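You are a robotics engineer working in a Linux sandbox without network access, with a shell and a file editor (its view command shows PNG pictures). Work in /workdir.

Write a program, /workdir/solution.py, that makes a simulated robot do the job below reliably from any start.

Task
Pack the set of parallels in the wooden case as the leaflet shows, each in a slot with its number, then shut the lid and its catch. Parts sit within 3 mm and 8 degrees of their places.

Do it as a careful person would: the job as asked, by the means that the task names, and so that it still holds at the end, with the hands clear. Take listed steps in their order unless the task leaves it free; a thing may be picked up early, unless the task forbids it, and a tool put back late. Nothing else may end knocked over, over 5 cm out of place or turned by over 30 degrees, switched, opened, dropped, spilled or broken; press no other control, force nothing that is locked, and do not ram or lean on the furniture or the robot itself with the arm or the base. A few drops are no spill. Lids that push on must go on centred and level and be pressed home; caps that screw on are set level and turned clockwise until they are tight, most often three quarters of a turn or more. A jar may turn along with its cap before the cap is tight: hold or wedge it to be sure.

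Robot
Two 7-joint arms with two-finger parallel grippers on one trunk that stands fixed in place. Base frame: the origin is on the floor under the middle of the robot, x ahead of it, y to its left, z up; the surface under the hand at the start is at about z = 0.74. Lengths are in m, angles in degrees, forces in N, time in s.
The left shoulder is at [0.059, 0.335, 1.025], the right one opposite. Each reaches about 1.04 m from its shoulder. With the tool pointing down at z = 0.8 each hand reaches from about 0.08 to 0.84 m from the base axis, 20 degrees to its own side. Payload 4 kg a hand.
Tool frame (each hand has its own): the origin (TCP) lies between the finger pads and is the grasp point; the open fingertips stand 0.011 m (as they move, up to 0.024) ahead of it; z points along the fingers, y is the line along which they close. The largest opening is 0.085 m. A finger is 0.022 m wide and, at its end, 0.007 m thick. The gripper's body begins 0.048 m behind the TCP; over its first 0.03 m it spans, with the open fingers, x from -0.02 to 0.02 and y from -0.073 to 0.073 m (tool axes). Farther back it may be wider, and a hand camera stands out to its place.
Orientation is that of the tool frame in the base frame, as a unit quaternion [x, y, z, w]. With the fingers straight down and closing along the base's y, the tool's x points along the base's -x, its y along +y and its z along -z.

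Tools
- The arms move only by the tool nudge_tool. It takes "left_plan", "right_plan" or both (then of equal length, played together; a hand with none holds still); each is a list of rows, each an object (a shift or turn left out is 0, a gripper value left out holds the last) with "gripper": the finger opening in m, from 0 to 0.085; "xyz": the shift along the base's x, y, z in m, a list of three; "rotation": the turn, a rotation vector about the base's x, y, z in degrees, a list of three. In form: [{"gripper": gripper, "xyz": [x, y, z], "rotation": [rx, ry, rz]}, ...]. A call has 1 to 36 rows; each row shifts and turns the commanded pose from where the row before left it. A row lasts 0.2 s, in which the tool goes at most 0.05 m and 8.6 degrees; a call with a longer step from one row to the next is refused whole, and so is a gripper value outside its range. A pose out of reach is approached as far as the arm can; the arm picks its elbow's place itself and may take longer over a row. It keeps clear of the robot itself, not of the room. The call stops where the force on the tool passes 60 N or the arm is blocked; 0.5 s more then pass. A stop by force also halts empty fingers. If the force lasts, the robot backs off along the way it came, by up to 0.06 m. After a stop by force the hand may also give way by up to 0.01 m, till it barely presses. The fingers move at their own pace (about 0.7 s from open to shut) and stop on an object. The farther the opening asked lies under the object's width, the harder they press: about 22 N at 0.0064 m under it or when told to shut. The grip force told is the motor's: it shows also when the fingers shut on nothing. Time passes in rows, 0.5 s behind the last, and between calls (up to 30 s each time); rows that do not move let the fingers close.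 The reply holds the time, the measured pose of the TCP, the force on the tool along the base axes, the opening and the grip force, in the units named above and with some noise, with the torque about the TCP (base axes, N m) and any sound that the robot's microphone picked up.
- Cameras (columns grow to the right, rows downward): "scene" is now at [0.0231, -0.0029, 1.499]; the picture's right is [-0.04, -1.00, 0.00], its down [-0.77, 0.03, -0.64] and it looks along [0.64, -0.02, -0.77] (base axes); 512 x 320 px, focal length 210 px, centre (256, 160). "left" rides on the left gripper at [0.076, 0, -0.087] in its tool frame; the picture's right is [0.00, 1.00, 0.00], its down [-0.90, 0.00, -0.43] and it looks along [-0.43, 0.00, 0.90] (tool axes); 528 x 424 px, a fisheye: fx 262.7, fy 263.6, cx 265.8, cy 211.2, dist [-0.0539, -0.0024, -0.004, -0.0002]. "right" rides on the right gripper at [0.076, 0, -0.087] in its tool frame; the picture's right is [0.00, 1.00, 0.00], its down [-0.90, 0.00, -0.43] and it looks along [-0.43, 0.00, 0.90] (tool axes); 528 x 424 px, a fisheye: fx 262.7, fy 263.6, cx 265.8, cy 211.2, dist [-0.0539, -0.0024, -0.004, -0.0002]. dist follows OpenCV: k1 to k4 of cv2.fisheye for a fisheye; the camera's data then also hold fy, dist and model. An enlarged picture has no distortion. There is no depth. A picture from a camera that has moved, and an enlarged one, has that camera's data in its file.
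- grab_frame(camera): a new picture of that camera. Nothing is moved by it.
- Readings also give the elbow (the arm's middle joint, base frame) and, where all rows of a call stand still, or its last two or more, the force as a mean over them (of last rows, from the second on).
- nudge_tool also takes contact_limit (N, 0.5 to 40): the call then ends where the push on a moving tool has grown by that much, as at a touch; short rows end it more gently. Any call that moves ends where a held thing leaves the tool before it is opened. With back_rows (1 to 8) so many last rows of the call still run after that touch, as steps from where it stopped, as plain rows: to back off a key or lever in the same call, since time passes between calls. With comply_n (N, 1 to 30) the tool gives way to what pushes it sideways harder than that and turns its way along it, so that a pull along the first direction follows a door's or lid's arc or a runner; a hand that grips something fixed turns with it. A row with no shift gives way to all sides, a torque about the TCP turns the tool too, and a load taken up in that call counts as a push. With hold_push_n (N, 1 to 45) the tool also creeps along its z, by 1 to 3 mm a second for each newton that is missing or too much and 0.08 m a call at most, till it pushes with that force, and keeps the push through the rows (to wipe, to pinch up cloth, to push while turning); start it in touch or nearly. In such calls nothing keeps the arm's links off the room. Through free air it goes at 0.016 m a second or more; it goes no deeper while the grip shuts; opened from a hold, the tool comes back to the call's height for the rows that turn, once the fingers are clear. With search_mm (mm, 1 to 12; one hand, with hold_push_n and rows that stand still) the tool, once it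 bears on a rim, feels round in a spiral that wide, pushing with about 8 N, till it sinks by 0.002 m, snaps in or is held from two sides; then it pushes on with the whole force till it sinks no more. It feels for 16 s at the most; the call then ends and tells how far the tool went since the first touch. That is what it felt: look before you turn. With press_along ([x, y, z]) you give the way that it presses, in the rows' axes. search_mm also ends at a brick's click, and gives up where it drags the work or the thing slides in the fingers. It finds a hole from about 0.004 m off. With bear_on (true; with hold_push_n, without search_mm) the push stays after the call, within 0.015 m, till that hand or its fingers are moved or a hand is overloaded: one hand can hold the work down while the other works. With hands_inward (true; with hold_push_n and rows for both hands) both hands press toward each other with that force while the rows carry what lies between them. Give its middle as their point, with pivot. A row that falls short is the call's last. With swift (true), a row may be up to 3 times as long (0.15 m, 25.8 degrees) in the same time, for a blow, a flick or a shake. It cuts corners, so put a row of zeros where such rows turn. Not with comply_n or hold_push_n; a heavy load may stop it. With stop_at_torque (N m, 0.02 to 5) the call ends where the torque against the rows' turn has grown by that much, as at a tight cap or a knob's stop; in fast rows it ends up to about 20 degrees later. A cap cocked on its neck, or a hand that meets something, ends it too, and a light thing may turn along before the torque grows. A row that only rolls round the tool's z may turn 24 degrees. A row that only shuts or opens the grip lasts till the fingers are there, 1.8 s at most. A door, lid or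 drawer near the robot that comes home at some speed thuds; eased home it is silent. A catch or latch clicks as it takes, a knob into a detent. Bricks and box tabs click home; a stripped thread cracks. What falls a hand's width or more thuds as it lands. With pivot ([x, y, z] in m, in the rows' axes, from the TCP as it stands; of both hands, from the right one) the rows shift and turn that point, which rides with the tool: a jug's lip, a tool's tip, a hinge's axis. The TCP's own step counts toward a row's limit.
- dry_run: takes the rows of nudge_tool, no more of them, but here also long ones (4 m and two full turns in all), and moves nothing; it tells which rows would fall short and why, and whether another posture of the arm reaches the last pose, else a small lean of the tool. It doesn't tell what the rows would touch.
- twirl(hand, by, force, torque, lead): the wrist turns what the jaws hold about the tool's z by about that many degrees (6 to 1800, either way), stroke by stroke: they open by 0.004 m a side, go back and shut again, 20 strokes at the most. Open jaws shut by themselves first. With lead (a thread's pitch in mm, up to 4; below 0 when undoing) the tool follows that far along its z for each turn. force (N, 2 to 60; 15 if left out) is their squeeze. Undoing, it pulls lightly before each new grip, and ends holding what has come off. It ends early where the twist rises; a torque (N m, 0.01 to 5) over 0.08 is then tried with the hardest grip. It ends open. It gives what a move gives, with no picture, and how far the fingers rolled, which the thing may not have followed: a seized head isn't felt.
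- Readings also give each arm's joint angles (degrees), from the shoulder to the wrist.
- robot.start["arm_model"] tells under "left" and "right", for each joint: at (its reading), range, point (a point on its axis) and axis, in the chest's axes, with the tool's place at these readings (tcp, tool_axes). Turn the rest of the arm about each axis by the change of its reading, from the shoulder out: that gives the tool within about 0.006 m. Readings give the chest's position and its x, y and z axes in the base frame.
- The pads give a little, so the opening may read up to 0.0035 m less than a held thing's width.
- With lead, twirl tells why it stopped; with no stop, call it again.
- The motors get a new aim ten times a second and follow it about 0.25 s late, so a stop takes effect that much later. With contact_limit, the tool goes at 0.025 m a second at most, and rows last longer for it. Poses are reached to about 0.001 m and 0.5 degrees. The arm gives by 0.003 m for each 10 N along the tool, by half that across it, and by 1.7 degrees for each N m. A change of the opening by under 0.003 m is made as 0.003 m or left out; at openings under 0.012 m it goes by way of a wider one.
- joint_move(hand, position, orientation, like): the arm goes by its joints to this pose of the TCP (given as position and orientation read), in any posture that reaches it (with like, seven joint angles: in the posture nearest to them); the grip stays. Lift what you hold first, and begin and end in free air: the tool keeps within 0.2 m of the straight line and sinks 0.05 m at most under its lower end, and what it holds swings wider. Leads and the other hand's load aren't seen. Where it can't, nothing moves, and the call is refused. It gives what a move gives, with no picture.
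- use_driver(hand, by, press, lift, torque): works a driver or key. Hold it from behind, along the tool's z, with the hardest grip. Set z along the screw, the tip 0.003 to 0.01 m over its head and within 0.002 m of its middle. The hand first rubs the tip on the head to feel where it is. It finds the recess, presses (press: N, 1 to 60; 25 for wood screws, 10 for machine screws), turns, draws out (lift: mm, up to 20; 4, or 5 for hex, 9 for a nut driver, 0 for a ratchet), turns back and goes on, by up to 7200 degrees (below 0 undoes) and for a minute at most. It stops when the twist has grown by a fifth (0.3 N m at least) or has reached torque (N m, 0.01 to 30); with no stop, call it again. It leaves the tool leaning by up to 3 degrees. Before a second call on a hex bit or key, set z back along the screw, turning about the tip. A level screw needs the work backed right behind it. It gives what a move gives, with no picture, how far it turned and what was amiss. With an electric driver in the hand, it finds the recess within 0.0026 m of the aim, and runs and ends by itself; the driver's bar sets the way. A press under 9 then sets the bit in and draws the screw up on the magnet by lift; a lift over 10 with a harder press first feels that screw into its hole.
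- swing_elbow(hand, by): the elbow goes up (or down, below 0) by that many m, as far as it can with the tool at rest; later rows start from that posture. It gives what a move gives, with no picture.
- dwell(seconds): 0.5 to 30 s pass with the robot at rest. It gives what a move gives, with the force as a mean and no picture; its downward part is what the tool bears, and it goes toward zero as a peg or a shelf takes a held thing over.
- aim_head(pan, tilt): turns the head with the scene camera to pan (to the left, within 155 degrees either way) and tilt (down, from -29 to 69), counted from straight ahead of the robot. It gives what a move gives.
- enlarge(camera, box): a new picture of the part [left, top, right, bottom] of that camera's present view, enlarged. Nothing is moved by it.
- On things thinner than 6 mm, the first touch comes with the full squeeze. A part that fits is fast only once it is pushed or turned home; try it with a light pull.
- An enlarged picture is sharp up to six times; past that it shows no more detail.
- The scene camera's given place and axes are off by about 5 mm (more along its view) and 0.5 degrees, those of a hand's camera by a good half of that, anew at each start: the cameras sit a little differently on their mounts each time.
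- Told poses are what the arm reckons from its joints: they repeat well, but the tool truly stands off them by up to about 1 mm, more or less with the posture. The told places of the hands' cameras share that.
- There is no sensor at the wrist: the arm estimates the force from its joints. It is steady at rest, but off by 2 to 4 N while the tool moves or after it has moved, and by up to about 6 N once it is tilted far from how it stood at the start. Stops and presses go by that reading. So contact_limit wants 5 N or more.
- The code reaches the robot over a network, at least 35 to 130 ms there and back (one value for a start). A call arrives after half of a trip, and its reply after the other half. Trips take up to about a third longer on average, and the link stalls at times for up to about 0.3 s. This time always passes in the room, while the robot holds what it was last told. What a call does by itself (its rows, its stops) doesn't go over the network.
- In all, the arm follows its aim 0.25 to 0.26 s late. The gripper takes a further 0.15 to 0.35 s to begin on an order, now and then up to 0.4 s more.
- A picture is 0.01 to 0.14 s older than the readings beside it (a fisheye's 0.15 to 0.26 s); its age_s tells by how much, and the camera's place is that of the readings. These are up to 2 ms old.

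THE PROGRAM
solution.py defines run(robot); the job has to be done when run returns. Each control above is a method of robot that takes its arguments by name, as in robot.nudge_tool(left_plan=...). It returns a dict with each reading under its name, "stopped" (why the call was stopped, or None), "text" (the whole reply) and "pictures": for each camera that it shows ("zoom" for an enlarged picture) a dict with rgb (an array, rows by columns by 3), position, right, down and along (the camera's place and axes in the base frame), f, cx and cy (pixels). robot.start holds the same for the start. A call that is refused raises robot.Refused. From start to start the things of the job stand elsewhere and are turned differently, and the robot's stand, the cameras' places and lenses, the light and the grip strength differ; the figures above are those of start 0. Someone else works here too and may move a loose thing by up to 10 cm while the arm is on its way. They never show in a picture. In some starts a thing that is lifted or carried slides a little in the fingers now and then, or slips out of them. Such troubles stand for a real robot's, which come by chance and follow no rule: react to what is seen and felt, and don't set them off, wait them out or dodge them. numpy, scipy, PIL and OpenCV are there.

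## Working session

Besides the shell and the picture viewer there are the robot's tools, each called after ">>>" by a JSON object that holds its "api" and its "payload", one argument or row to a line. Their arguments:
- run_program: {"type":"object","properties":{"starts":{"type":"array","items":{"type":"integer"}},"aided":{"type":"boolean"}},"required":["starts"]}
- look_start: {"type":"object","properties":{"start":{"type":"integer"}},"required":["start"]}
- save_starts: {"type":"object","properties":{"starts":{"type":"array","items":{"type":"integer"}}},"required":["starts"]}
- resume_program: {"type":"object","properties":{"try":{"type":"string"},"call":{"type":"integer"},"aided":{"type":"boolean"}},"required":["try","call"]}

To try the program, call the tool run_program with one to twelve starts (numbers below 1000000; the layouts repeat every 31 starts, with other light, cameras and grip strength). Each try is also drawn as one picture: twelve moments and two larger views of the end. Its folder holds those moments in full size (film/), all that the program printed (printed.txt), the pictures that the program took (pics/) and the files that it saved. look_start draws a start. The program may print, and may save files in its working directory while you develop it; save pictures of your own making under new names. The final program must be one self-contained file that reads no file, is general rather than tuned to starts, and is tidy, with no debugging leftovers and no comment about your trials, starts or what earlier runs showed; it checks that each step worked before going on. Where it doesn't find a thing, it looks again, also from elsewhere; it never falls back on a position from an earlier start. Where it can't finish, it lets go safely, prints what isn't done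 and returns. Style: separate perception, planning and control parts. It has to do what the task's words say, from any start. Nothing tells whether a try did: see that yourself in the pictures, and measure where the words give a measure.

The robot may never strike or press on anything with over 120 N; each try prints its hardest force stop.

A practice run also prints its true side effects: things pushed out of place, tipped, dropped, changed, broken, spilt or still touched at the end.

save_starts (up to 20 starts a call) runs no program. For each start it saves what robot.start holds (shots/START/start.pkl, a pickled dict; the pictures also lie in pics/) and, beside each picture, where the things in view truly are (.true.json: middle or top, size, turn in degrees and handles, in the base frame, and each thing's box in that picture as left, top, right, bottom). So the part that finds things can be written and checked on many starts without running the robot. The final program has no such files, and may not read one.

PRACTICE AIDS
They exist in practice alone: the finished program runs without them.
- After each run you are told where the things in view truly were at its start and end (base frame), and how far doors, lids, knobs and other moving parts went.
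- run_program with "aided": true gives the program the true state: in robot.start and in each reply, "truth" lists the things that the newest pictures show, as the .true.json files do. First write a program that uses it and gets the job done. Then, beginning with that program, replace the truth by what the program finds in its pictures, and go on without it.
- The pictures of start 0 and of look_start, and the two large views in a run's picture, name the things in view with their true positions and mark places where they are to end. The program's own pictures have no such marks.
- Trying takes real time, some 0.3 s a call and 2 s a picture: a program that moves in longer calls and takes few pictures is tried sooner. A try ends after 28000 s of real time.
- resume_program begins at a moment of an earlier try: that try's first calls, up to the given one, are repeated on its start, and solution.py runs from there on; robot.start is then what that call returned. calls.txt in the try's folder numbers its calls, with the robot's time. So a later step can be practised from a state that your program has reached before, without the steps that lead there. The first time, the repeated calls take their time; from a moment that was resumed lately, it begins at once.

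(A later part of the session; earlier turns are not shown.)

```bash
cd /workdir && cat src/22_plan_moves.py src/24_plan_case.py
```

```text
# ---- what stands on the bench ---------------------------------------------------------
@dataclass
class Bench:
    top: Box
    racks: list
    leaflets: list
    case: Frame
    parts: list = field(default_factory=list)
    lid: float = LID_OPEN

    def place_case(self, case):
        self.case = case
        for part in self.parts:
            if part.seat is not None:
                part.frame = case @ part.kind.seat(part.seat)

    def with_case_at(self, case):
        bench = replace(self, parts=[replace(part) for part in self.parts])
        bench.place_case(case)
        return bench

    def loose(self, *kinds):
        return [part for part in self.parts if part.seat is None and (not kinds or part.kind in kinds)]

    def packed(self, kind):
        return [part for part in self.parts if part.seat is not None and part.kind is kind]

    def free_seats(self, kind):
        return sorted(set(range(len(kind.seats))) - {part.seat for part in self.packed(kind)})

    def note(self, kind, frame):
        """Adds a part that was searched for; it may have come to rest in its seat."""
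        for seat in self.free_seats(kind):
            place = self.case @ kind.seat(seat)
            ends = np.outer([-0.5, 0.5], [0, 0, 0] if kind.is_round else [kind.size[0], 0, 0])
            misses = [np.abs(like(ends) - place(ends)).max() for like in like_frames(kind, frame)]
            if min(misses) < 2 * MM and frame.R[2, 2] > np.cos(6 * DEG):
                return self.parts.append(Part(kind, place, seat))
        self.parts.append(Part(kind, frame, astray=True))

    def lid_boxes(self):
        return [box.grown(3 * MM) for box in lid_boxes(self.case, self.lid)]

    def screens(self, without=None):
        """What may hide a part from a camera."""
        others = [part.box().grown(MM) for part in self.parts if part is not without]
        return self.lid_boxes() + self.leaflets + others

    def fixtures(self):
        return [rack_box(rack) for rack in self.racks] + self.leaflets

    def boxes(self, without=None, lid=True, sunk=0.0):
        """Everything that a hand must keep clear of; the case and the racks maybe sunk a little."""
        (x, y, _), edge = self.top.frame.p, self.top.half[1] + 40 * MM
        floor = Frame.level(x, y, TABLE_Z)
        around = [Box.spanning(floor, [-self.top.half[0], -1, -0.2], [1, 1, 0]),
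                  Box.spanning(floor, [-self.top.half[0], edge, 0], [1, 1, 0.08]),
                  Box.spanning(floor, [-self.top.half[0], -1, 0], [1, -edge, 0.08])]
        holders = [rack_box(rack.shifted(-sunk * UP)) for rack in self.racks]
        holders.append(case_box(self.case.shifted(-sunk * UP)))
        return (around + holders + self.leaflets + (self.lid_boxes() if lid else [])
                + [part.box() for part in self.parts if part is not without])

    def hazard(self, points):
        """How bad it would be to drop a part at the points; best is low over the bare bench."""
        seated = [self.case.local(part.frame.p)[1] for part in self.parts
                  if part.seat is not None and part.kind not in (STONE, BOTTLE)]
        x, y = CASE_HALF
        clutter = [(12, Box.spanning(self.case, [-x, min(seated + [y]), -1], [x, y + 85 * MM, 1])),
                   (2, Box(self.case, np.r_[x, y, 1])), *[(12, box) for box in self.leaflets],
                   *[(6, Box(rack, np.array([RACK_SIZE[0] / 2, 50 * MM, 1]))) for rack in self.racks]]
        near = sum(weight * np.exp(-np.maximum(box.distance(points), 0) / 0.035) for weight, box in clutter)
        edge = np.exp(np.minimum(self.top.distance(points) + 0.145, 0.2) / 0.028)
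        return near + edge + 50 * (points[..., 2] - TABLE_Z) + 80 * np.maximum(points[..., 0] - 0.76, 0)


def rack_box(rack):
    return Box(rack.shifted(-RACK_SIZE[2] / 2 * UP), RACK_SIZE / 2)


def leaflet_box(low, high):
    """The leaflet, which leans back from its foot, with the stand behind it."""
    foot = Frame(np.array([low[0], low[1], TABLE_Z]), turn([0.0, LEAFLET_LEAN, 0.0]))
    return Box.spanning(foot, [-6 * MM, -15 * MM, 0], [0.17, high[1] - low[1] + 0.15, LEAFLET_HEIGHT])


def lay_out(views, case):
    """The bench with its racks and leaflet, from wide pictures; the first two may be from anywhere."""
    lid = Box.spanning(lid_frame(case, LID_OPEN), [-CASE_HALF[0], -LID_LENGTH - HASP_LENGTH, 0],
                       [CASE_HALF[0], 0, LID_DEPTH])
    maps = [BenchMap(view, [box.grown(4 * MM) for box in (case_box(case), lid)]) for view in views]
    low, high = np.percentile(np.vstack([m.top() for m in maps[2:]]), [0.2, 99.8], axis=0)
    top, racks = Box.spanning(Frame(np.zeros(3)), np.r_[low, 0], np.r_[high, 2]), []
    for _, rack in sorted((found for m in maps for found in m.racks()), key=lambda found: -found[0]):
        if all(np.linalg.norm(rack.p - other.p) > 0.1 for other in racks):
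            racks.append(rack)
    feet = [foot for foot in (m.leaflet(top) for m in maps[2:]) if foot is not None]
    leaflets = [leaflet_box(*max(feet, key=lambda foot: foot[1][1] - foot[0][1]))] if feet else []
    log('LAY', low, high, [r.p for r in racks], feet[:1], case.p, case.yaw / DEG)
    return Bench(top, racks, leaflets, case)


# ---- taking and placing ---------------------------------------------------------------
LIFT = 27 * MM                      # how far over a loose part the fingers wait and lift it
HOVER, DOOR = 18 * MM, 55 * MM      # how far over its seat a part is looked at, and comes in


@dataclass
class Grip:
    tool: Frame                     # in the part's frame
    width: float
    cost: float = 0.0
    play: float = 12 * MM           # how much wider than the part the fingers open

    @property
    def opening(self):
        return min(self.width + min(self.play, 1.5 * self.width), FULL_OPENING)


@dataclass
class Move:
    reach: Reach
    part: Part
    grip: Grip
    start: Frame                    # the part's frame, turned the way in which it is gripped
    goal: Frame
    seat: int
    cost: float
    onward: 'Move' = None           # how the other arm takes the part over at the goal


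def cheapest(moves):
    return min((move for move in moves if np.isfinite(move.cost)), key=lambda move: move.cost, default=None)


def pinches(face, width, depth, leans, offsets, cost=0.0, most=20 * MM):
    """Grips on a face of a part, whose z points out; the tool leans in the plane of its pads."""
    for lean, offset in itertools.product(np.array(leans) * DEG, offsets):
        axes = turn([0.0, -lean, 0.0]) @ FINGERS_DOWN
        corner = FINGER_WIDTH / 2 * abs(np.sin(lean))
        tip = np.array([offset, 0.0, max(-most, corner - depth)])
        yield Grip(face @ Frame(tip - tip_reach(width) * axes[:, 2], axes), width,
                   cost + (lean / (30 * DEG)) ** 2 * (1 if lean > 0 else 3) + (offset / (45 * MM)) ** 2)


def offsets_along(kind):
    return [0.0] if kind.is_round else np.array([0, -0.16, 0.16, -0.32, 0.32, -0.44, 0.44]) * kind.size[0]


def top_grips(kind, leans=range(-20, 41, 10), offsets=(0.0,)):
    """Grips in which a part can be put into its seat."""
    depth = CAP_HEIGHT - 3 * MM if kind.is_round else kind.height - RECESS_DEPTH - 1.5 * MM
    grips = list(pinches(Frame(np.zeros(3)), kind.top[1], depth, leans, offsets))
    if depth > 15 * MM:
        grips += pinches(Frame(np.zeros(3)), kind.top[1], depth, leans, offsets, 0.3, 12 * MM)
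    if kind is STONE:
        grips += pinches(Frame.level(0, 0, 0, np.pi / 2), kind.top[0], depth, leans, [0.0], 0.4)
    return grips


def all_top_grips(kind):
    return top_grips(kind, range(-50, 51, 10), offsets_along(kind))


def side_grips(part):
    """Grips on a part that lies on its side, or nearly; its frame is taken with y upward."""
    kind, (_, thickness, height) = part.kind, part.kind.size
    if kind.is_round:
        face = Frame(np.array([0, 5 * MM, 11 * MM - height]), np.eye(3)[:, [2, 0, 1]])
        ways = [(face, thickness, 14 * MM, 0.0)]
    else:
        middle, ways = Frame(-height / 2 * UP, turn([-np.pi / 2, 0.0, 0.0])), []
        slope = np.arctan2(part.frame.R[2, 2], abs(part.frame.R[2, 1]))
        for roll in {0.0, slope if abs(slope) < 38 * DEG else 0.0}:
            across, deep = np.abs(turn([roll, 0.0, 0.0])[1:, 1:]) @ [height, thickness]
            face = middle @ Frame(np.zeros(3), turn([roll, 0.0, 0.0])) @ Frame(deep / 2 * UP)
            ways += [(face, across, deep + more * MM, abs(roll) + 0.5 * (more < 0)) for more in (4, -0.3)]
    leans = (0, -10, 10, 20) if thickness < 5 * MM else (0, -15, 15, 30)
    grips = [grip for face, width, depth, cost in ways for yaw in (0, np.pi) for grip in
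             pinches(face @ Frame.level(0, 0, 0, yaw), width, depth, leans, offsets_along(kind), cost, 35 * MM)]
    return grips + [replace(grip, play=5 * MM, cost=grip.cost + 1) for grip in grips]


def like_frames(kind, frame):
    """The frames in which a part looks just as it does in this one."""
    return [frame @ Frame.level(0, 0, 0, a * DEG) for a in range(0, 360, 30 if kind.is_round else 180)]


def rate(reach, tools, shifts, balls, boxes):
    """A cost for each tool frame; infinite where the arm can't make all the shifts from it."""
    poses = np.array([reach.pose(tool) for tool in tools])
    paths = poses[:, None] + np.concatenate([shifts, 0 * shifts], axis=-1)
    slack = reach.slack(paths.reshape(-1, 6)).reshape(len(tools), -1).min(axis=1)
    costs = np.full(len(tools), np.inf)
    usable = np.flatnonzero((slack > -0.1) & (np.linalg.norm(poses[:, 4:], axis=1) < 70 * DEG))
    if len(usable):
        room = np.min([reach.clearance(poses, balls, boxes) for poses in paths[usable].swapaxes(0, 1)], 0)
        cost = 0.5 * np.exp(-slack[usable] / 0.4) + np.exp(-np.maximum(room, 0) / (4 * MM))
        wound = np.abs(poses[usable, 3] - reach.outward(poses[usable]))
        costs[usable] = np.where(room > 0, cost + 0.04 * wound, np.inf)
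    return costs


def best_turns(reach, kind, frame, grips, boxes, shifts=None):
    """For each grip the cheapest of a frame's likes, as (cost, frame)."""
    frames, best = like_frames(kind, frame), []
    for _, group in itertools.groupby(grips, key=lambda grip: grip.opening):
        group = list(group)
        tools = [like @ grip.tool for grip in group for like in frames]
        ways = ways_out(tools, [0, 15 * MM, 30 * MM]) if shifts is None else shifts
        costs = rate(reach, tools, ways, hand_balls(group[0].opening), boxes).reshape(len(group), -1)
        best += [(row.min(), frames[row.argmin()]) for row in costs]
    return best


def takings(reach, bench, part, grips):
    return best_turns(reach, part.kind, part.frame, grips, bench.boxes(without=part))


def door_shift(case, goal):
    """From a seat to where the hand is free to rise, out from under the open lid."""
    return case.R @ np.array([0.0, min(0.0, 48 * MM - case.local(goal.p)[1]), DOOR])


def placings(reach, bench, part, goal, grips):
    door = door_shift(bench.case, goal) if case_box(bench.case).distance(goal.p) < 0.04 else DOOR * UP
    shifts = np.array([0 * UP, HOVER * UP, (HOVER * UP + door) / 2, door])
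    return best_turns(reach, part.kind, goal, grips, bench.boxes(without=part), shifts)


def moves_between(reach, bench, parts, goals, grips):
    """The best move of one arm for each of some like parts to each goal: {seat: frame}."""
    ends = {seat: placings(reach, bench, parts[0], goal, grips) for seat, goal in goals.items()}
    for part in parts:
        starts = takings(reach, bench, part, grips)
        far = abs(part.frame.p[1] - reach.shoulder[1])
        for seat, end in ends.items():
            move = cheapest(Move(reach, part, grip, start, goal, seat, grip.cost + take + place + far)
                            for grip, (take, start), (place, goal) in zip(grips, starts, end))
            if move is not None:
                yield move


def seat_goals(bench, kind):
    return {seat: bench.case @ kind.seat(seat) for seat in bench.free_seats(kind)}


def plan_moves(reaches, bench, parts, grips):
    """The cheapest moves that bring some like parts, or one of them, into free seats."""
    goals = seat_goals(bench, parts[0].kind)
    moves = [move for reach in reaches for move in moves_between(reach, bench, parts, goals, grips)]
    for count in range(min(len(parts), len(goals)), 0, -1):
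        sets = [some for some in itertools.combinations(moves, count)
                if len({move.part for move in some}) == len({move.seat for move in some}) == count]
        if sets:
            return list(min(sets, key=lambda some: sum(move.cost for move in some)))
    return []


def go_straight(reaches, bench, kind):
    """Whether all loose parts of a kind can be brought straight to their seats."""
    parts = bench.loose(kind)
    return not parts or len(plan_moves(reaches, bench, parts, top_grips(kind))) == len(parts)


def free_spots(bench, kind, frame):
    """Frames in which to put a part down on the bench, tilted like a given one; the handiest first."""
    spots = np.array([[x, y, TABLE_Z + 10 * MM]
                      for x in np.arange(0.42, 0.8, 0.04) for y in np.arange(-0.48, 0.49, 0.04)])
    spots = spots[(bench.top.distance(spots) < -70 * MM) & (gaps(spots, bench.boxes()[1:]) > 65 * MM)]
    spots = sorted(spots, key=lambda p: np.linalg.norm(p - frame.p) + 2 * abs(p[0] - 0.55))
    box = kind.box(Frame(np.zeros(3), frame.R))
    rest = Frame(-np.r_[box.frame.p[:2], box.points()[:, 2].min()], frame.R)
    return [Frame.level(*spot[:2], TABLE_Z, yaw * DEG) @ rest for spot in spots for yaw in (0, 90, 180, 270)]


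def plan_relay(reaches, bench, part):
    """A move to a free place on the bench, for a part that can't go straight into the case."""
    grips = all_top_grips(part.kind)
    able = [reach for reach in reaches if np.isfinite(min(cost for cost, _ in takings(reach, bench, part, grips)))]
    for goal in free_spots(bench, part.kind, Frame(part.frame.p))[:24] if able else []:
        later = replace(bench, parts=[p for p in bench.parts if p is not part] + [Part(part.kind, goal)])
        if plan_moves(reaches, later, later.parts[-1:], top_grips(part.kind)):
            move = cheapest(m for reach in able for m in moves_between(reach, bench, [part], {None: goal}, grips))
            if move is not None:
                return move
    return None


def meeting_frames(bench, part):
    """Frames in the air for a part that one hand holds by its side and the other by its top."""
    places = [[x, y, TABLE_Z + z] for x in (0.44, 0.52, 0.6) for y in (-0.2, -0.1, 0, 0.1, 0.2)
              for z in (0.1, 0.15, 0.22, 0.3, 0.38)]
    places = np.array(places)[gaps(np.array(places), bench.boxes(without=part)) > 75 * MM]
    return [Frame.level(*place, yaw * DEG) @ Frame(np.zeros(3), turn([45 * DEG, 0.0, 0.0]))
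            for place in places for yaw in (-60, -30, 0, 30, 60, 120, 150, 180, 210, 240)]


def plan_onward(taker, bench, move):
    """The same move ended in the air, with the way in which another arm takes over there."""
    part, kind, boxes = move.part, move.part.kind, bench.boxes(without=move.part)
    frames, grips = meeting_frames(bench, part), top_grips(kind, [0, 20], offsets_along(kind)[:5])
    ends = {seat: placings(taker, bench, part, goal, grips) for seat, goal in seat_goals(bench, kind).items()}

    def costs(reach, grip):
        tools = [frame @ grip.tool for frame in frames]
        return rate(reach, tools, ways_out(tools, [0, 40 * MM]), hand_balls(grip.opening), boxes)

    back = replace(grips[0], tool=Frame.level(0, 0, 0, np.pi) @ grips[0].tool)
    rough = (costs(move.reach, move.grip) + np.minimum(costs(taker, grips[0]), costs(taker, back))
             + [3 * (frame.p[2] - TABLE_Z) + np.linalg.norm(frame.p - part.frame.p) for frame in frames])
    for k in np.argsort(rough)[:min(6, np.isfinite(rough).sum())]:
        giver = move.reach.boxes(frames[k] @ move.grip.tool, move.grip.opening)
        starts = best_turns(taker, kind, frames[k], grips, boxes + giver)
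        onward = cheapest(Move(taker, part, grip, start, goal, seat, grip.cost + 2 * take + place)
                          for seat, end in ends.items()
                          for grip, (take, start), (place, goal) in zip(grips, starts, end))
        if onward is not None:
            return replace(move, goal=frames[k], cost=move.cost + rough[k] + onward.cost, onward=onward)
    return None


def plan_handover(reaches, bench, part):
    """A move that rights a lying part: one hand lifts it, and the other takes it by its top."""
    grips, plans = side_grips(part), []
    for giver, taker in (reaches, reaches[::-1]):
        moves = [Move(giver, part, grip, start, None, None, grip.cost + cost)
                 for grip, (cost, start) in zip(grips, takings(giver, bench, part, grips)) if np.isfinite(cost)]
        plans += [plan_onward(taker, bench, move) for move in sorted(moves, key=lambda move: move.cost)[:4]]
    return cheapest(plan for plan in plans if plan is not None)


def plan_next(reaches, bench, kind):
    """Moves, any of which may be the next, toward packing a kind; stray parts come first."""
    loose = bench.loose(kind)
    for parts in [[part] for part in loose if part.astray] + [[part for part in loose if not part.astray]]:
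        upright = [part for part in parts if part.frame.R[2, 2] > np.cos(55 * DEG)]
        for grips in (top_grips(kind), all_top_grips(kind)) if upright else ():
            moves = plan_moves(reaches, bench, upright, grips)
            if moves:
                return moves
        for part in parts:
            move = (part in upright and plan_relay(reaches, bench, part)) or plan_handover(reaches, bench, part)
            if move is not None:
                return [move]
    raise Trouble(f'the {kind.name} is out of reach')


# ---- the lid, the catch and the place of the case -------------------------------------
HASP_GAP = HASP_WIDTH + 16 * MM     # how far the fingers open around the hasp


def pinch_on_hasp(case, side, lid, lean):
    """The tool with its pads on the hasp's edges, and its wrist leaning toward the hinge."""
    axes = case.R @ turn([-lean, 0.0, 0.0]) @ turn(side * np.pi / 2 * UP) @ FINGERS_DOWN
    point = hasp_frame(case, lid, min(HASP_OPEN + (LID_OPEN - lid) / 2, HASP_STOP))([0.0, -28 * MM, 0.0])
    return Frame(point - (tip_reach(HASP_WIDTH) - 9 * MM) * axes[:, 2], axes)


def path_cost(reach, tools, opening, boxes_along):
    """A cost for a path of tool frames; infinite where it is out of reach or not clear."""
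    poses = np.array([reach.pose(tool) for tool in tools])
    slack, balls = reach.slack(poses).min(), hand_balls(opening)
    if slack < 0:
        return np.inf
    room = min(reach.clearance(pose, balls, boxes)[0] for pose, boxes in zip(poses, boxes_along))
    return np.exp(-slack / 0.4) + np.exp(-room / (4 * MM)) if room > 0 else np.inf


def plan_lid(reaches, bench):
    """An arm and the tool frames by which it lowers the lid by its hasp; or None.

    The lid turns farther than a hand can turn with it, so the hasp pivots between the pads.
    """
    fixed, plans = bench.boxes(lid=False), []
    angles = np.r_[np.linspace(LID_OPEN, 8 * DEG, 25), np.linspace(7, -1, 26) * DEG]
    for reach, side, first, last in itertools.product(
            reaches, (-1, 1), np.arange(-50, 71, 10) * DEG, np.arange(-50, 21, 10) * DEG):
        if last <= first:
            states = np.c_[angles, last + (first - last) * angles / LID_OPEN]
            some = states[[0, 5, 10, 15, 20, 25, 47]]
            cost = path_cost(reach, [pinch_on_hasp(bench.case, side, *state) for state in some], HASP_GAP,
                             (fixed + lid_boxes(bench.case, angle)[:-1] for angle, _ in some))
            plans.append((cost + 0.2 * (first ** 2 + last ** 2) + 0.1 * (last - first), reach, side, states))
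    cost, reach, side, states = min(plans, key=lambda plan: plan[0])
    tools = [pinch_on_hasp(bench.case, side, *state) for state in states]
    log(plan=('lid', round(cost, 2), reach.shoulder[1], [round(np.arctan2(-t.R[:, 2] @ bench.case.R[:, 1], -t.R[2, 2]) / DEG) for t in tools[::50]]))
    return None if np.isinf(cost) else (reach, tools)


def finger_on_hasp(case, axes, hasp):
    """The shut fingers with an edge of their tips on the outside of the hasp."""
    edge = hasp_frame(case, 0.0, hasp)([0.0, -24 * MM, 2 * MM])
    inward = axes[:, 0] * np.sign(axes[:, 0] @ case.R[:, 1])
    return Frame(edge - FINGER_WIDTH / 2 * inward - tip_reach(0.0) * axes[:, 2], axes)


def plan_catch(reaches, bench):
    """An arm and the tool frames by which it folds the hasp down and presses it home; or None."""
    boxes, plans = bench.boxes(lid=False) + lid_boxes(bench.case, 0.0)[:-1], []
    for reach, side, tilt, lean in itertools.product(
            reaches, (-1, 1), np.arange(-40, 41, 10) * DEG, np.array([3, 8, 20]) * DEG):
        axes = bench.case.R @ turn([lean, 0.0, 0.0]) @ turn([0.0, tilt, 0.0]) @ turn(side * np.pi / 2 * UP) @ FINGERS_DOWN
        tools = [finger_on_hasp(bench.case, axes, hasp * DEG) for hasp in range(110, -11, -10)]
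        cost = path_cost(reach, tools[:-1:11] + tools[6:7], 0.0, itertools.repeat(boxes))
        plans.append((cost + tilt ** 2 + lean, reach, tools))
    cost, reach, tools = min(plans, key=lambda plan: plan[0])
    log(plan=('catch', round(cost, 2), reach.shoulder[1], (bench.case.R.T @ tools[0].R[:, 2]).round(2)))
    return None if np.isinf(cost) else (reach, tools)


def is_workable(reaches, bench):
    """Whether the arms reach all that is left to do at the case where it stands."""
    packed = replace(bench, parts=[])
    return (all(go_straight(reaches, bench, PARALLELS[size]) for size in SIZES[-1:] + SIZES[:-1])
            and plan_lid(reaches, packed) is not None and plan_catch(reaches, packed) is not None)


def plan_case_shifts(reaches, bench):
    """Shifts of the case, one after the other, that bring it within easy reach; maybe none."""
    things = bench.fixtures() + [part.box() for part in bench.loose()]
    foot = case_box(bench.case).points(0.015)
    shell = np.vstack([foot, lid_boxes(bench.case, LID_OPEN)[2].points(0.015)])
    least = min([12 * MM] + [box.distance(shell).min() for box in things])

    def is_clear(legs):
        stops = np.cumsum([0 * UP] + legs, axis=0)
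        swept = np.concatenate([shell + np.linspace(a, b, 8)[:, None] for a, b in zip(stops, stops[1:])])
        return (min(box.distance(swept).min() for box in things) >= least
                and bench.top.distance(foot + stops[-1]).max() < 0)

    shifts = [np.array([-x, y, 0.0]) for x in np.arange(0, 0.25, 0.025) for y in np.arange(-2, 3) * 0.025]
    for spare, shift in itertools.product((20 * MM, 0.0), sorted(shifts, key=np.linalg.norm)):
        ways = [[shift]] + [[shift * [share, 1, 0], shift * [1 - share, 0, 0]] for share in (0.6, 0.3, 0)]
        legs = next(filter(is_clear, ways), None) if shift.any() else []
        if legs is not None and is_workable(reaches, bench.with_case_at(bench.case.shifted(shift + [spare, 0, 0]))):
            return legs
    return []


def plan_drag(reaches, bench, shift):
    """The move that shifts the case with the seated oilstone for a handle, or None."""
    stone, grips, moves = bench.packed(STONE)[0], top_grips(STONE), []
    later = bench.with_case_at(bench.case.shifted(shift))
    for reach in reaches:
        for grip, (cost, start) in zip(grips, takings(reach, bench, stone, grips)):
            goal = start.shifted(shift)
            cost += rate(reach, [goal @ grip.tool], np.outer([0, LIFT], UP), hand_balls(grip.opening),
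                         later.boxes(without=later.packed(STONE)[0]))[0]
            moves.append(Move(reach, stone, grip, start, goal, stone.seat, cost + grip.cost))
    return cheapest(moves)
```

```bash
cd /workdir && cat src/30_arm.py src/40_survey.py
```

```text
# ======================================================================================
# Control
# ======================================================================================
class Arm:
    """One arm with its gripper and camera."""

    def __init__(self, robot, hand):
        self.robot, self.hand, self.reading = robot, hand, robot.start
        model = robot.start['arm_model'][hand]
        chest = Frame(np.array(robot.start['chest position']), np.array(robot.start['chest axes']).T)
        self.reach = Reach(chest(model['point'][1]))
        self.side = np.sign(self.reach.shoulder[1])
        self.roll_sign = np.sign(np.dot(model['axis'][6], model['tool_axes'][2]))
        self.load = None                # the part in the fingers, in the tool's frame
        self.way_out = np.zeros(3)      # the shift that frees it from where it was taken
        self.clicks = 0
        self.opening = float(self.read('grip_width'))
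        self.aim = self.measured_pose()
        self.mount, self.tint = Frame(np.zeros(3)), bench_tint(robot.start['pictures'][hand]['rgb'])
        self.first_view = self.view(robot.start['pictures'][hand])

    def read(self, name):
        return np.array(self.reading[f'{self.hand}_{name}'])

    @property
    def tool(self):
        return Frame(self.read('position'), Rotation.from_quat(self.read('orientation')).as_matrix())

    def measured_pose(self):
        roll = self.roll_sign * self.read('joint angles')[6] * DEG
        return frame_pose(self.tool, self.reach.outward(self.tool.p) - roll)

    def balls(self):
        points = np.zeros((0, 3)) if self.load is None else self.load.box().points(15 * MM)
        return np.vstack([hand_balls(self.opening), np.c_[points, np.zeros(len(points))]])

    # ---- moving ----
    def play(self, poses, opening=None, **options):
        """Runs one row for each pose; tells whether it got to the end without a stop."""
        for first in range(0, len(poses), 36):
            part = np.vstack([self.aim, poses[first:first + 36]])
            axes = Rotation.from_matrix(pose_axes(part))
            turns = (axes[1:] * axes[:-1].inv()).as_rotvec(degrees=True)
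            rows = [{'xyz': shift.tolist(), 'rotation': spin.tolist()}
                    for shift, spin in zip(np.diff(part[:, :3], axis=0), turns)]
            if opening is not None and first == 0:
                self.opening = rows[0]['gripper'] = float(opening)
            self.reading = self.robot.nudge_tool(**{f'{self.hand}_plan': rows}, **options)
            log(reply=self.reading, arm=self)
            self.clicks += 'click' in self.reading['text']
            stopped = self.reading['stopped'] or 'out of reach' in self.reading['text']
            self.aim = frame_pose(self.tool, self.measured_pose()[3]) if stopped else part[-1]
            self.feel_load()
            if stopped:
                return False
        return True

    def feel_load(self):
        if self.load is not None and self.read('grip_width') < self.opening - 2.5 * MM:
            kind, self.load = self.load.kind, None
            raise Lost(kind, self.tool.p, 'slipped out of the fingers')

    def rows_through(self, poses, speed):
        """Row poses along straight lines through the poses, eased at every corner."""
        rows, start = [], self.aim
        for goal in poses:
            d = goal - start
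            count = max(np.linalg.norm(d[:3]) / (0.2 * speed),
                        (abs(d[3]) + np.linalg.norm(d[4:])) / (8 * DEG))
            count = int(np.ceil(count)) + 1
            pace = np.minimum(np.minimum(np.arange(count), np.arange(count)[::-1]) + 1, 2.0)
            rows.extend(start + np.cumsum(pace)[:, None] / pace.sum() * d)
            start = goal
        return rows

    def follow(self, poses, speed=0.2, opening=None, rest=0, **options):
        rows = self.rows_through(poses, speed)
        return self.play(np.array(rows + rows[-1:] * rest), opening, **options)

    def steer(self, frames, speed=0.05, **options):
        """Takes the tool through nearby frames, making up for how far it lags behind its aim."""
        lag = self.aim - frame_pose(self.tool, self.aim[3])
        return self.follow([frame_pose(f, self.aim[3]) + lag for f in frames], speed, **options)

    def sweep(self, frames, **options):
        """Takes the tool along a curve without halting, one row to a frame."""
        lag = self.aim - frame_pose(self.tool, self.aim[3])
        return self.play(np.array([frame_pose(f, self.aim[3]) + lag for f in frames + frames[-1:]]), **options)

    def shift(self, by, speed=0.08, **options):
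        return self.follow([self.aim + np.r_[by, 0, 0, 0]], speed, **options)

    def travel(self, goal, boxes, opening=None, rest=0, hazard=None):
        """Goes to a pose through free air, first drawing out what it has just taken."""
        start, self.way_out = self.aim + np.r_[self.way_out, 0, 0, 0], np.zeros(3)
        balls = self.balls() if opening is None else np.vstack([self.balls(), hand_balls(opening)])
        route = find_route(self.reach, start, goal, balls, boxes, hazard)
        if pose_distance(self.aim, start) > 0:
            self.follow([start], 0.08)
        self.raise_elbow()
        if not self.follow(route, 0.2 if self.load is None else 0.15, opening, rest):
            raise Trouble(f'the {self.hand} arm was stopped on its way')
        self.raise_elbow()

    def raise_elbow(self):
        poses = self.aim[None]
        sag = self.reach.joints(poses, pose_axes(poses))[0][0, 2] - self.read('elbow')[2]
        if sag > 0.03:
            self.reading = self.robot.swing_elbow(hand=self.hand, by=float(sag))
            log('  elbow', self.hand, sag)
            self.feel_load()

    def untwist(self):
        """Leaves a posture with the shoulder turned back to front, which has little range."""
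        if abs(self.read('joint angles')[0]) > 90:
            like = [0, 20, 0, 85, 0, 75, float(self.read('joint angles')[6])]
            self.reading = self.robot.joint_move(hand=self.hand, position=self.tool.p.tolist(),
                                                 orientation=self.read('orientation').tolist(), like=like)
            log('UNTWIST', self.reading['text'])
            self.aim = self.measured_pose()

    # ---- gripping ----
    def pinch(self, width):
        """Shuts the fingers, and tells whether they hold something of that width."""
        self.play(np.array([self.aim] * 2), 0.0)
        self.opening = float(self.read('grip_width'))
        log('  pinch', self.opening, self.read('wrist_force'))
        return abs(self.opening - width) < 2 * MM

    def release(self, opening):
        self.load = None
        self.play(np.array([self.aim] * 2), opening)

    # ---- looking ----
    def view(self, picture):
        """A view of a picture just taken, its camera's place reckoned from this arm's tool."""
        axes = np.array([picture['right'], picture['down'], picture['along']]).T @ CAMERA_AXES.T
        log(picture=picture, arm=self)
        return View({**picture, 'position': self.tool.p + axes @ CAMERA_PLACE}, self.mount, self.tint,
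                    finger_boxes(self.tool, self.opening))

    def look(self):
        return self.view(self.robot.grab_frame(camera=self.hand)['pictures'][self.hand])

    def zoom(self, points):
        """An enlarged picture of the points."""
        camera = self.tool @ Frame(CAMERA_PLACE, CAMERA_AXES) @ self.mount
        pixels = self.first_view.pixels(camera.local(points))
        size = np.array(self.first_view.rgb.shape[1::-1])
        low, high = np.clip(pixels.min(axis=0), 0, size), np.clip(pixels.max(axis=0), 0, size)
        half = np.clip((high - low).max() / 2 + 4, 70, size.min() / 2 - 1)
        middle = np.clip((low + high) / 2, half, size - half)
        box = [int(v) for v in np.r_[middle - half, middle + half]]
        return self.view(self.robot.enlarge(camera=self.hand, box=box)['pictures']['zoom'])


class Scout:
    """Moves the hands' cameras about to find out where things are."""

    def __init__(self, robot):
        self.arms = [Arm(robot, 'left'), Arm(robot, 'right')]
        self.reaches = [arm.reach for arm in self.arms]
        self.bench = None

    # ---- sharing the room ----
    def other(self, arm):
        return self.arms[1 - self.arms.index(arm)]

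    def boxes_for(self, arm):
        """All that an arm must keep clear of, the other arm with its load too."""
        other = self.other(arm)
        load = [] if other.load is None else [other.load.kind.box(other.tool @ other.load.frame)]
        return self.bench.boxes() + other.reach.boxes(other.tool, other.opening) + load

    def rest(self, arm):
        pose = np.array([0.42, 0.48 * arm.side, TABLE_Z + 0.33, 0.0, 0.0, 0.0])
        if pose_distance(arm.aim, pose) > 0.02:
            arm.travel(pose, self.boxes_for(arm))

    def use(self, arm):
        """Takes the other arm out of this one's way."""
        self.rest(self.other(arm))
        return arm

    def arm_of(self, reach):
        return self.use(self.arms[self.reaches.index(reach)])

    def nearest_arm(self, point):
        return min(self.arms, key=lambda arm: abs(point[1] - arm.reach.shoulder[1]))

    def overlook(self, arm, x, y):
        """The pose that puts a hand's camera high over a place of the bench."""
        eye = np.array([x, y, TABLE_Z + 0.45])
        pose = np.r_[eye, 0.0, 20 * DEG * heading(arm.reach.outward(eye))[:2]]
        pose[:3] -= pose_axes(pose)[0] @ CAMERA_PLACE
        return pose

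    def close_views(self, arm, points, eyes, yaws=None):
        """Up to four enlarged pictures of the points, each from another place."""
        boxes, tried = self.bench.boxes(), []
        for pose in vantages(arm.reach, arm.aim, points, eyes, arm.balls(), boxes,
                             self.bench.lid_boxes(), yaws):
            eye = pose_frame(pose)(CAMERA_PLACE)
            if all(np.linalg.norm((eye - other)[:2]) > 0.055 for other in tried):
                tried.append(eye)
                self.use(arm).travel(pose, boxes, rest=2)
                yield arm.zoom(points)
            if len(tried) == 4:
                return

    # ---- the first look round ----
    def survey(self):
        views = [arm.first_view for arm in self.arms]
        for arm in self.arms:
            arm.follow([np.r_[arm.aim[:2], TABLE_Z + 0.4, arm.aim[3:]]])
            arm.untwist()
            arm.follow([self.overlook(arm, 0.65, 0.33 * arm.side)], rest=1)
            views.append(arm.look())
        left = self.arms[0]
        for x, y in ((0.68, 0.03), (0.76, 0.1), (0.6, 0.0)):
            left.follow([self.overlook(left, x, y)], rest=1)
            views.append(left.look())
            case = find_case(views[-1])
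            if case is not None:
                break
        else:
            raise Trouble('the case was not found')
        self.bench = lay_out(views, case)
        for arm in self.arms:
            self.calibrate(arm)
        self.read_racks()
        for kind in (STONE, BOTTLE):
            self.search(kind, views=views)

    def calibrate(self, arm):
        """Finds how a hand's camera sits on its mount, by the case as seen from two sides."""
        views, cases = [], []
        for side in (1, -1, 1, -1):
            case = self.bench.case
            points, eyes = case(1.15 * ARROWS[[0, 7, 24, 31]]), eyes_over(case.p, 0.2)
            yaws = arm.reach.outward(case.p) + side * np.arange(70, 111, 20) * DEG
            view = next(self.close_views(arm, points, eyes, yaws), None)
            if view is not None:
                _, rough = match_case(view, case, 0.16, np.arange(-2, 3) * DEG, MM)
                views.append(view)
                cases.append(refine_case(view, rough, rough.p, [], calibrated=False))
            if view is None or cases[-1] is None:
                self.find_case_again(arm)
                views, cases = [], []
            if len(views) == 2:
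                arm.mount, case = fit_mount(views, cases)
                log('CAL', arm.hand, arm.mount.p / MM, Rotation.from_matrix(arm.mount.R).as_rotvec(degrees=True), case.p, case.yaw / DEG)
                return self.bench.place_case(case)
        raise Trouble('the case could not be seen closely')

    def read_racks(self):
        """Notes the parallels that stand in the racks."""
        found = []
        for rack in self.bench.racks:
            top, best = rack.shifted(20 * MM * UP), []
            points = Box(top, np.array([0.13, 0.055, 0.0])).points()
            for view in self.close_views(self.nearest_arm(rack.p), points, eyes_over(top.p, 0.24)):
                best = max(best, find_parallels(view, rack), key=len)
                if len(best) == len(SIZES):
                    break
            found += best
        self.bench.parts += name_parallels(found)
        log('RACK', [(p.kind.name[:2], (p.frame.p[:2] / MM).round().tolist()) for p in self.bench.parts])

    # ---- looking again ----
    def find_case_again(self, arm):
        last = self.bench.case.p
        for shift in (0, 0, 0), (0.06, 0.06, 0), (-0.06, -0.06, 0):
            self.use(arm).travel(self.overlook(arm, *(last + shift)[:2]), self.bench.boxes(), rest=2)
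            case = find_case(arm.look())
            log('CASE AGAIN', show(case and self.bench.case.inverse() @ case))
            if case is not None:
                return self.bench.place_case(case)
        raise Trouble('the case was not found again')

    def wide_views(self, near):
        """Pictures from high over the bench, the first of them near a point."""
        places = [np.array([x, y]) for x in (0.55, 0.75) for y in (-0.3, -0.1, 0.1, 0.3)]
        for place in sorted(places, key=lambda place: np.linalg.norm(place - near[:2])):
            arm = self.use(self.nearest_arm(place))
            arm.travel(self.overlook(arm, *place), self.bench.boxes(), rest=2)
            yield arm.look()

    def likely_places(self, kind, near, views):
        """Points near which a part may be: where it was lost, and where its colour shows."""
        bench = self.bench
        if near is not None:
            yield near
        screens = bench.screens() + ([] if kind in (STONE, BOTTLE) else [case_box(bench.case).grown(5 * MM)])
        for some in itertools.chain([views], ([view] for view in self.wide_views(bench.case.p if near is None else near))):
            spots = [spot for view in some for spot in sightings(view, kind, bench.top, screens)]
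            log('SPOTS', kind.name, [(p[:2].round(3).tolist(), round(a * 1e6)) for p, a in spots])
            yield from (point for point, _ in sorted(spots, key=lambda spot: -spot[1])[:2])
        yield from bench.case(rectangle(*INSERT_HALF / 2))

    def search(self, kind, near=None, views=()):
        """Finds a part of a kind that is not where it was last seen, and notes it."""
        tried = []
        for point in self.likely_places(kind, near, views):
            if all(np.linalg.norm((point - other)[:2]) > 0.03 for other in tried):
                tried.append(point)
                if self.examine(kind, np.r_[point[:2], INSERT_Z]):
                    return
        raise Trouble(f'the {kind.name} was not found')

    def examine(self, kind, point):
        """Looks for a part near a point from several sides, and notes it if it is there."""
        bench, points = self.bench, Box(Frame(point), np.array([0.09, 0.09, 0.0])).points()
        arm, views = self.nearest_arm(point), []
        for arm in (arm, self.other(arm)):
            if len(views) < 3:
                views += self.close_views(arm, points, eyes_around(point, 0.2))
        frame = len(views) > 1 and find_part(views, kind, point, bench.screens(), bench.boxes(), bench.boxes(sunk=RECESS_DEPTH))
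        log('FOUND', kind.name, 'near', point[:2], len(views), frame and (frame.p, frame.R[2].round(2), round(frame.yaw / DEG)))
        if frame:
            bench.note(kind, frame)
        return bool(frame)
```

```bash
cd /workdir && cat src/50_pack.py src/60_close.py
```

```text
def way_in(kind, goal):
    """The frames by which a part enters its seat: over it, one bottom corner in, and level."""
    corner = np.array([kind.size[0] / 2, 0.0, -kind.height])

    def stage(inset, depth, rise):
        tilted = Frame(np.zeros(3)).turned([0.0, rise * MM / kind.size[0], 0.0], corner)
        return goal @ tilted.shifted([-inset * MM, 0.0, RECESS_DEPTH - depth * MM])

    if kind.is_round:
        return [stage(0, depth, 0) for depth in (-2.5, 2, 3, 3.5)]
    return [stage(4, -2.5, 7.5), stage(4, 3.5, 7.5), stage(-1.2, 3.5, 7.5), stage(-1.2, 3.5, 0)]


class Packer(Scout):
    """Brings the parts into the case."""

    def grasp(self, arm, move, in_air=False):
        """Looks at a part closely, and takes it between the fingers; the way to draw it out."""
        bench, grip, kind = self.bench, move.grip, move.part.kind
        out = ways_out([move.start @ grip.tool], [LIFT])[0, 0]
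        arm.travel(arm.reach.pose(move.start.shifted(out) @ grip.tool), self.boxes_for(arm), grip.opening, rest=2)
        view = arm.zoom(kind.box(move.start).grown(9 * MM).points())
        if in_air:
            giver = self.other(arm)
            screens, freedom = finger_boxes(giver.tool, giver.opening), leeway(1.5, 1.5, 1.5, 1.5, 1.5, 1.5)
        else:
            bench.parts.remove(move.part)
            screens, freedom = bench.screens(), leeway(2, 1.5, 0.3, 0, 0.1, 1)
        frame, clear = fit_part([view], kind, move.start, freedom, screens)
        log('TAKE', kind.name, arm.hand, show(move.start.inverse() @ frame), round(clear, 2), 'cost', round(move.cost, 2), 'grip', show(grip.tool)[:3])
        if clear < 0.3:
            raise Lost(kind, move.start.p, 'is not where it was')
        if not in_air:
            frame.p[2] = move.start.p[2]
        tool = frame @ grip.tool
        reached = arm.steer([tool.shifted(2 * out / 3), tool], contact_limit=12, rest=1)
        held = grip.tool.inverse()
        held = held.shifted(((arm.tool.inverse() @ frame).p - held.p) * [1, 0, 1])
        if not (reached and arm.pinch(grip.width)):
            arm.release(grip.opening)
            arm.shift(out)
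            raise Lost(kind, frame.p, 'did not come between the fingers')
        arm.load = Part(kind, held)
        return out

    def carry(self, arm, tool, rest=2):
        """Takes the tool with its load to a frame, low over the bench and away from its edges."""
        arm.travel(arm.reach.pose(tool), self.bench.boxes(), rest=rest, hazard=self.bench.hazard)

    def hand_over(self, giver, move):
        """Holds a part out, and lets the other arm take it; returns that arm."""
        taker, onward = self.other(giver), move.onward
        self.carry(giver, move.goal @ move.grip.tool)
        start = giver.tool @ giver.load.frame @ move.goal.inverse() @ onward.start
        try:
            self.grasp(taker, replace(onward, start=start), in_air=True)
        except Lost as trouble:
            giver.follow([giver.aim])
            raise Trouble(trouble)
        giver.release(move.grip.opening)
        giver.shift(-40 * MM * giver.tool.R[:, 2])
        return self.use(taker)

    def measure_case(self, arm, points, screens=()):
        """Looks at the case around some points; the view, and whether the case was there."""
        bench, middle = self.bench, points.mean(axis=0)
        ahead = (2 * middle + arm.tool(CAMERA_PLACE)) / 3
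        marks = ARROWS[np.argsort(np.linalg.norm((bench.case(ARROWS) - ahead)[:, :2], axis=1))[:9]]
        view = arm.zoom(np.vstack([points, bench.case(marks + 8 * MM * unit(marks - marks.mean(axis=0)))]))
        case = refine_case(view, bench.case, middle, bench.screens() + list(screens))
        log('  case', show(case and bench.case.inverse() @ case))
        if case is not None:
            bench.place_case(case)
        return view, case is not None

    def watch(self, arm):
        """Measures the held part and the case under it; the part's frame in the tool's."""
        kind, frame = arm.load.kind, arm.tool @ arm.load.frame
        box = kind.box(frame).grown(2 * MM)
        view, found = self.measure_case(arm, box.grown(4 * MM).points(), [box])
        return arm.tool.inverse() @ fit_held(view, kind, frame), found

    def insert(self, arm, held, goal):
        """Lowers the held part into its seat, and tells whether it went all the way."""
        over, *rest = [stage @ held.inverse() for stage in way_in(arm.load.kind, goal)]
        for tools, limit in (([over], 12), ([over], 12), (rest, 20)):
            free = arm.steer(tools, 0.02, rest=1, contact_limit=limit)
            log('  stage', free, show(held.inverse() @ tools[-1].inverse() @ arm.tool @ held), arm.read('wrist_force'))
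            if not free:
                arm.shift(HOVER * UP)
                raise Trouble(f'the {arm.load.kind.name} met something over its place')
        arm.shift(-7.5 * MM * UP, 0.02, rest=1, contact_limit=15)
        log('  seat', show(goal.inverse() @ arm.tool @ held), arm.read('wrist_force'))
        return goal.local(arm.tool(held.p))[2] < 2.6 * MM

    def hold_at_door(self, arm, seat):
        """Brings the held part near a seat and measures both; the seat's frame in the case's."""
        bench, kind, grip = self.bench, arm.load.kind, Grip(arm.load.frame.inverse(), arm.opening)
        for _ in range(3):
            cost, goal = placings(arm.reach, bench, arm.load, bench.case @ kind.seat(seat), [grip])[0]
            if np.isinf(cost):
                raise Trouble(f'the place of the {kind.name} is out of reach')
            place = bench.case.inverse() @ goal
            self.carry(arm, goal.shifted(door_shift(bench.case, goal)) @ grip.tool)
            held, found = self.watch(arm)
            if found:
                return place, held
            self.find_case_again(self.other(arm))
            self.use(arm)
        raise Trouble(f'the place of the {kind.name} could not be seen')

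    def deliver(self, arm, seat):
        """Puts the held part into one of its seats, and looks whether it sits there.

        A block that has one end on the rim stands safely there, and is later taken anew.
        """
        bench, kind, grip = self.bench, arm.load.kind, Grip(arm.load.frame.inverse(), arm.opening)
        place, held = self.hold_at_door(arm, seat)
        for _ in range(3):
            arm.steer([(bench.case @ place).shifted(HOVER * UP) @ held.inverse()], rest=2, contact_limit=12)
            held, _ = self.watch(arm)
            if self.insert(arm, held, bench.case @ place) or not kind.is_round:
                break
            arm.shift(10 * MM * UP)
        else:
            raise Trouble(f'the {kind.name} does not go into its place')
        arm.shift(1.5 * MM * UP)
        log(probe='held')
        arm.release(grip.opening)
        log(probe='open')
        arm.shift(25 * MM * UP)
        log(probe='up')
        bench.parts.append(Part(kind, bench.case @ kind.seat(seat), seat))
        self.inspect(arm, bench.parts[-1])

    def inspect(self, arm, part):
        """Makes sure, by a look from the side, that a packed part sits in its seat."""
        bench, kind, frame = self.bench, part.kind, None
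        for side in (1, -1), (-1, 1):
            points = part.box().grown(6 * MM).points()
            eyes = eyes_around(part.frame.p, 0.15, np.outer(side, part.frame.R[:, 1]))
            for pose in vantages(arm.reach, arm.aim, points, eyes, arm.balls(), bench.boxes(), bench.lid_boxes()):
                arm.travel(pose, bench.boxes(), rest=2)
                view, found = self.measure_case(arm, points)
                frame = find_at_seat(view, kind, part.frame, bench.screens(without=part)) if found else None
                if frame is part.frame:
                    return
                if not found:
                    self.find_case_again(arm)
                break
        bench.parts.remove(part)
        if frame is None:
            raise Lost(kind, part.frame.p, 'is not in its place')
        bench.parts.append(Part(kind, frame, astray=True))
        raise Trouble(f'the {kind.name} rests on the rim of its place')

    def set_down(self, arm, goals):
        """Puts the held part on the bench, at the first of some frames that the arm reaches."""
        bench, kind, grip = self.bench, arm.load.kind, Grip(arm.load.frame.inverse(), arm.opening)
        for goal in goals:
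            cost, goal = placings(arm.reach, bench, arm.load, goal, [grip])[0]
            if np.isfinite(cost):
                self.carry(self.use(arm), goal.shifted(LIFT * UP) @ grip.tool, rest=0)
                arm.steer([goal.shifted(-MM * UP) @ grip.tool], rest=1, contact_limit=8)
                arm.release(grip.opening)
                arm.shift(LIFT * UP)
                if goal.R[2, 2] < 0.999:
                    raise Lost(kind, goal.p, 'was laid down')
                return bench.note(kind, goal)
        raise Trouble(f'there is no place to put the {kind.name} down')

    def empty_hands(self):
        """Stands what a hand holds by its top on the bench, and lays anything else there."""
        for arm in self.arms:
            if arm.load is not None:
                held = arm.load.frame
                frame = Frame(arm.tool.p, np.eye(3) if abs(held.R[1, 2]) < 0.3 else FINGERS_DOWN @ held.R)
                self.set_down(arm, free_spots(self.bench, arm.load.kind, frame))

    def move_one(self, kind):
        """Takes a loose part of a kind to its seat, or else to a better place on the bench."""
        busy = min(self.arms, key=lambda arm: np.linalg.norm(arm.aim[:2] - self.bench.case.p[:2]))
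        move = max(plan_next(self.reaches, self.bench, kind), key=lambda move: move.reach is busy.reach)
        arm = self.arm_of(move.reach)
        arm.way_out = self.grasp(arm, move)
        if move.onward is not None:
            self.deliver(self.hand_over(arm, move), move.onward.seat)
        elif move.seat is not None:
            self.deliver(arm, move.seat)
        else:
            self.set_down(arm, [move.goal])

    def pack(self, kind):
        """Fills the seats of a kind, mending what goes wrong on the way."""
        bench, lost = self.bench, None
        for _ in range(10):
            if not bench.free_seats(kind):
                return
            try:
                self.empty_hands()
                if lost is not None or not bench.loose(kind):
                    point, lost = lost, None
                    self.search(kind, point)
                else:
                    self.move_one(kind)
            except Trouble as trouble:
                print(f'Trying again: {trouble}.')
                log('TROUBLE', trouble)
                lost = trouble.point if isinstance(trouble, Lost) else None
        raise Trouble(f'the {kind.name} could not be packed')


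class Job(Packer):
    """The whole job, with the work on the case itself."""

    def draw_case_near(self):
        """Slides the case toward the robot, by the seated oilstone, if it is hard to reach."""
        bench = self.bench
        legs = plan_case_shifts(self.reaches, bench)
        move = plan_drag(self.reaches, bench, sum(legs)) if legs else None
        log('DRAG', legs, move and move.cost)
        if move is None:
            return
        arm = self.arm_of(move.reach)
        self.grasp(arm, move)
        start, arm.load = arm.tool.p, None
        for leg in legs:
            arm.shift(leg, 0.025, rest=1, contact_limit=30)
            log('  leg', arm.read('wrist_force'), arm.read('grip_width'))
        bench.parts.append(move.part)
        bench.place_case(bench.case.shifted((arm.tool.p - start) * [1, 1, 0]))
        arm.release(move.grip.opening)
        arm.shift(LIFT * UP)
        self.inspect(arm, move.part)

    def lower_lid(self):
        """Pinches the hasp by its edges, and eases the lid down by it."""
        bench, plan = self.bench, plan_lid(self.reaches, self.bench)
        if plan is None:
            raise Trouble('the lid is out of reach')
        arm, tools = self.arm_of(plan[0]), plan[1]
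        back = -35 * MM * tools[0].R[:, 2]
        arm.travel(arm.reach.pose(tools[0].shifted(back)), bench.boxes(), HASP_GAP, rest=1)
        if not (arm.steer(tools[:1], rest=1, contact_limit=10) and arm.pinch(HASP_WIDTH)):
            arm.release(HASP_GAP)
            arm.shift(back)
            raise Trouble('the hasp did not come between the fingers')
        arm.sweep(tools[1:], contact_limit=20)
        log('  lid', show(tools[-1].inverse() @ arm.tool), arm.read('wrist_force'), arm.read('grip_width'))
        arm.release(HASP_GAP)
        arm.shift(-35 * MM * arm.tool.R[:, 2])
        bench.lid = 0.0

    def shut_lid(self):
        bench = self.bench
        for _ in range(3):
            try:
                self.lower_lid()
            except Trouble as trouble:
                print(f'Trying again: {trouble}.')
                log('TROUBLE', trouble)
            if self.see_lid_shut():
                return
            self.find_case_again(self.nearest_arm(bench.case.p))
        raise Trouble('the lid could not be shut')

    def see_lid_shut(self):
        """Looks whether the lid lies on the case, and measures the case by it."""
        bench, top = self.bench, self.bench.case.shifted(LID_DEPTH * UP)
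        bench.lid = LID_OPEN
        arm = min(self.arms, key=lambda arm: np.linalg.norm(arm.aim[:2] - top.p[:2]))
        for view in self.close_views(arm, top(1.1 * rectangle(*CASE_HALF)), eyes_over(top.p, 0.28)):
            case = refine_shut_case(view, bench.case)
            if case is not None:
                bench.lid = 0.0
                bench.place_case(case)
                return True
        return False

    def shut_catch(self):
        """Folds the hasp down with the fingertips, and presses it home till it clicks."""
        for _ in range(3):
            plan = plan_catch(self.reaches, self.bench)
            if plan is None:
                raise Trouble('the catch is out of reach')
            arm, tools = self.arm_of(plan[0]), plan[1]
            arm.travel(arm.reach.pose(tools[0].shifted(20 * MM * UP)), self.bench.boxes(), 0.0, rest=1)
            clicks = arm.clicks
            arm.sweep(tools, contact_limit=15)
            log('  catch', show(tools[-1].inverse() @ arm.tool), arm.read('wrist_force'), arm.clicks - clicks)
            arm.shift(-20 * MM * self.bench.case.R[:, 1])
            arm.shift(80 * MM * UP)
            if arm.clicks > clicks:
                return
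            self.see_lid_shut()
        raise Trouble('the catch did not click')

    def pack_tools(self):
        """Packs the oilstone and the oil bottle, and brings the case within reach."""
        if go_straight(self.reaches, self.bench, BOTTLE):
            self.pack(BOTTLE)
        for _ in range(3):
            self.pack(STONE)
            try:
                self.draw_case_near()
                break
            except Trouble as trouble:
                print(f'Trying again: {trouble}.')
                log('TROUBLE', trouble)
        self.pack(BOTTLE)

    def stand_clear(self):
        self.empty_hands()
        for arm in self.arms:
            self.rest(arm)


def run(robot):
    job = Job(robot)
    log(job=job)
    steps = [('finding the case and the parts', job.survey),
             ('packing the oilstone and the oil bottle', job.pack_tools),
             *[(f'packing the {kind.name}s', partial(job.pack, kind)) for kind in PARALLELS.values()],
             ('shutting the lid', job.shut_lid),
             ('shutting the catch', job.shut_catch)]
    try:
        while steps:
            steps[0][1]()
            steps.pop(0)
    except (Trouble, robot.Refused) as trouble:
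        print(f'Stopped: {trouble}. Not done: {"; ".join(name for name, _ in steps)}.')
        log('STOPPED', trouble)
    try:
        if job.bench is not None:
            job.stand_clear()
    except (Trouble, robot.Refused) as trouble:
        print(f'The hands are not at rest: {trouble}.')
```

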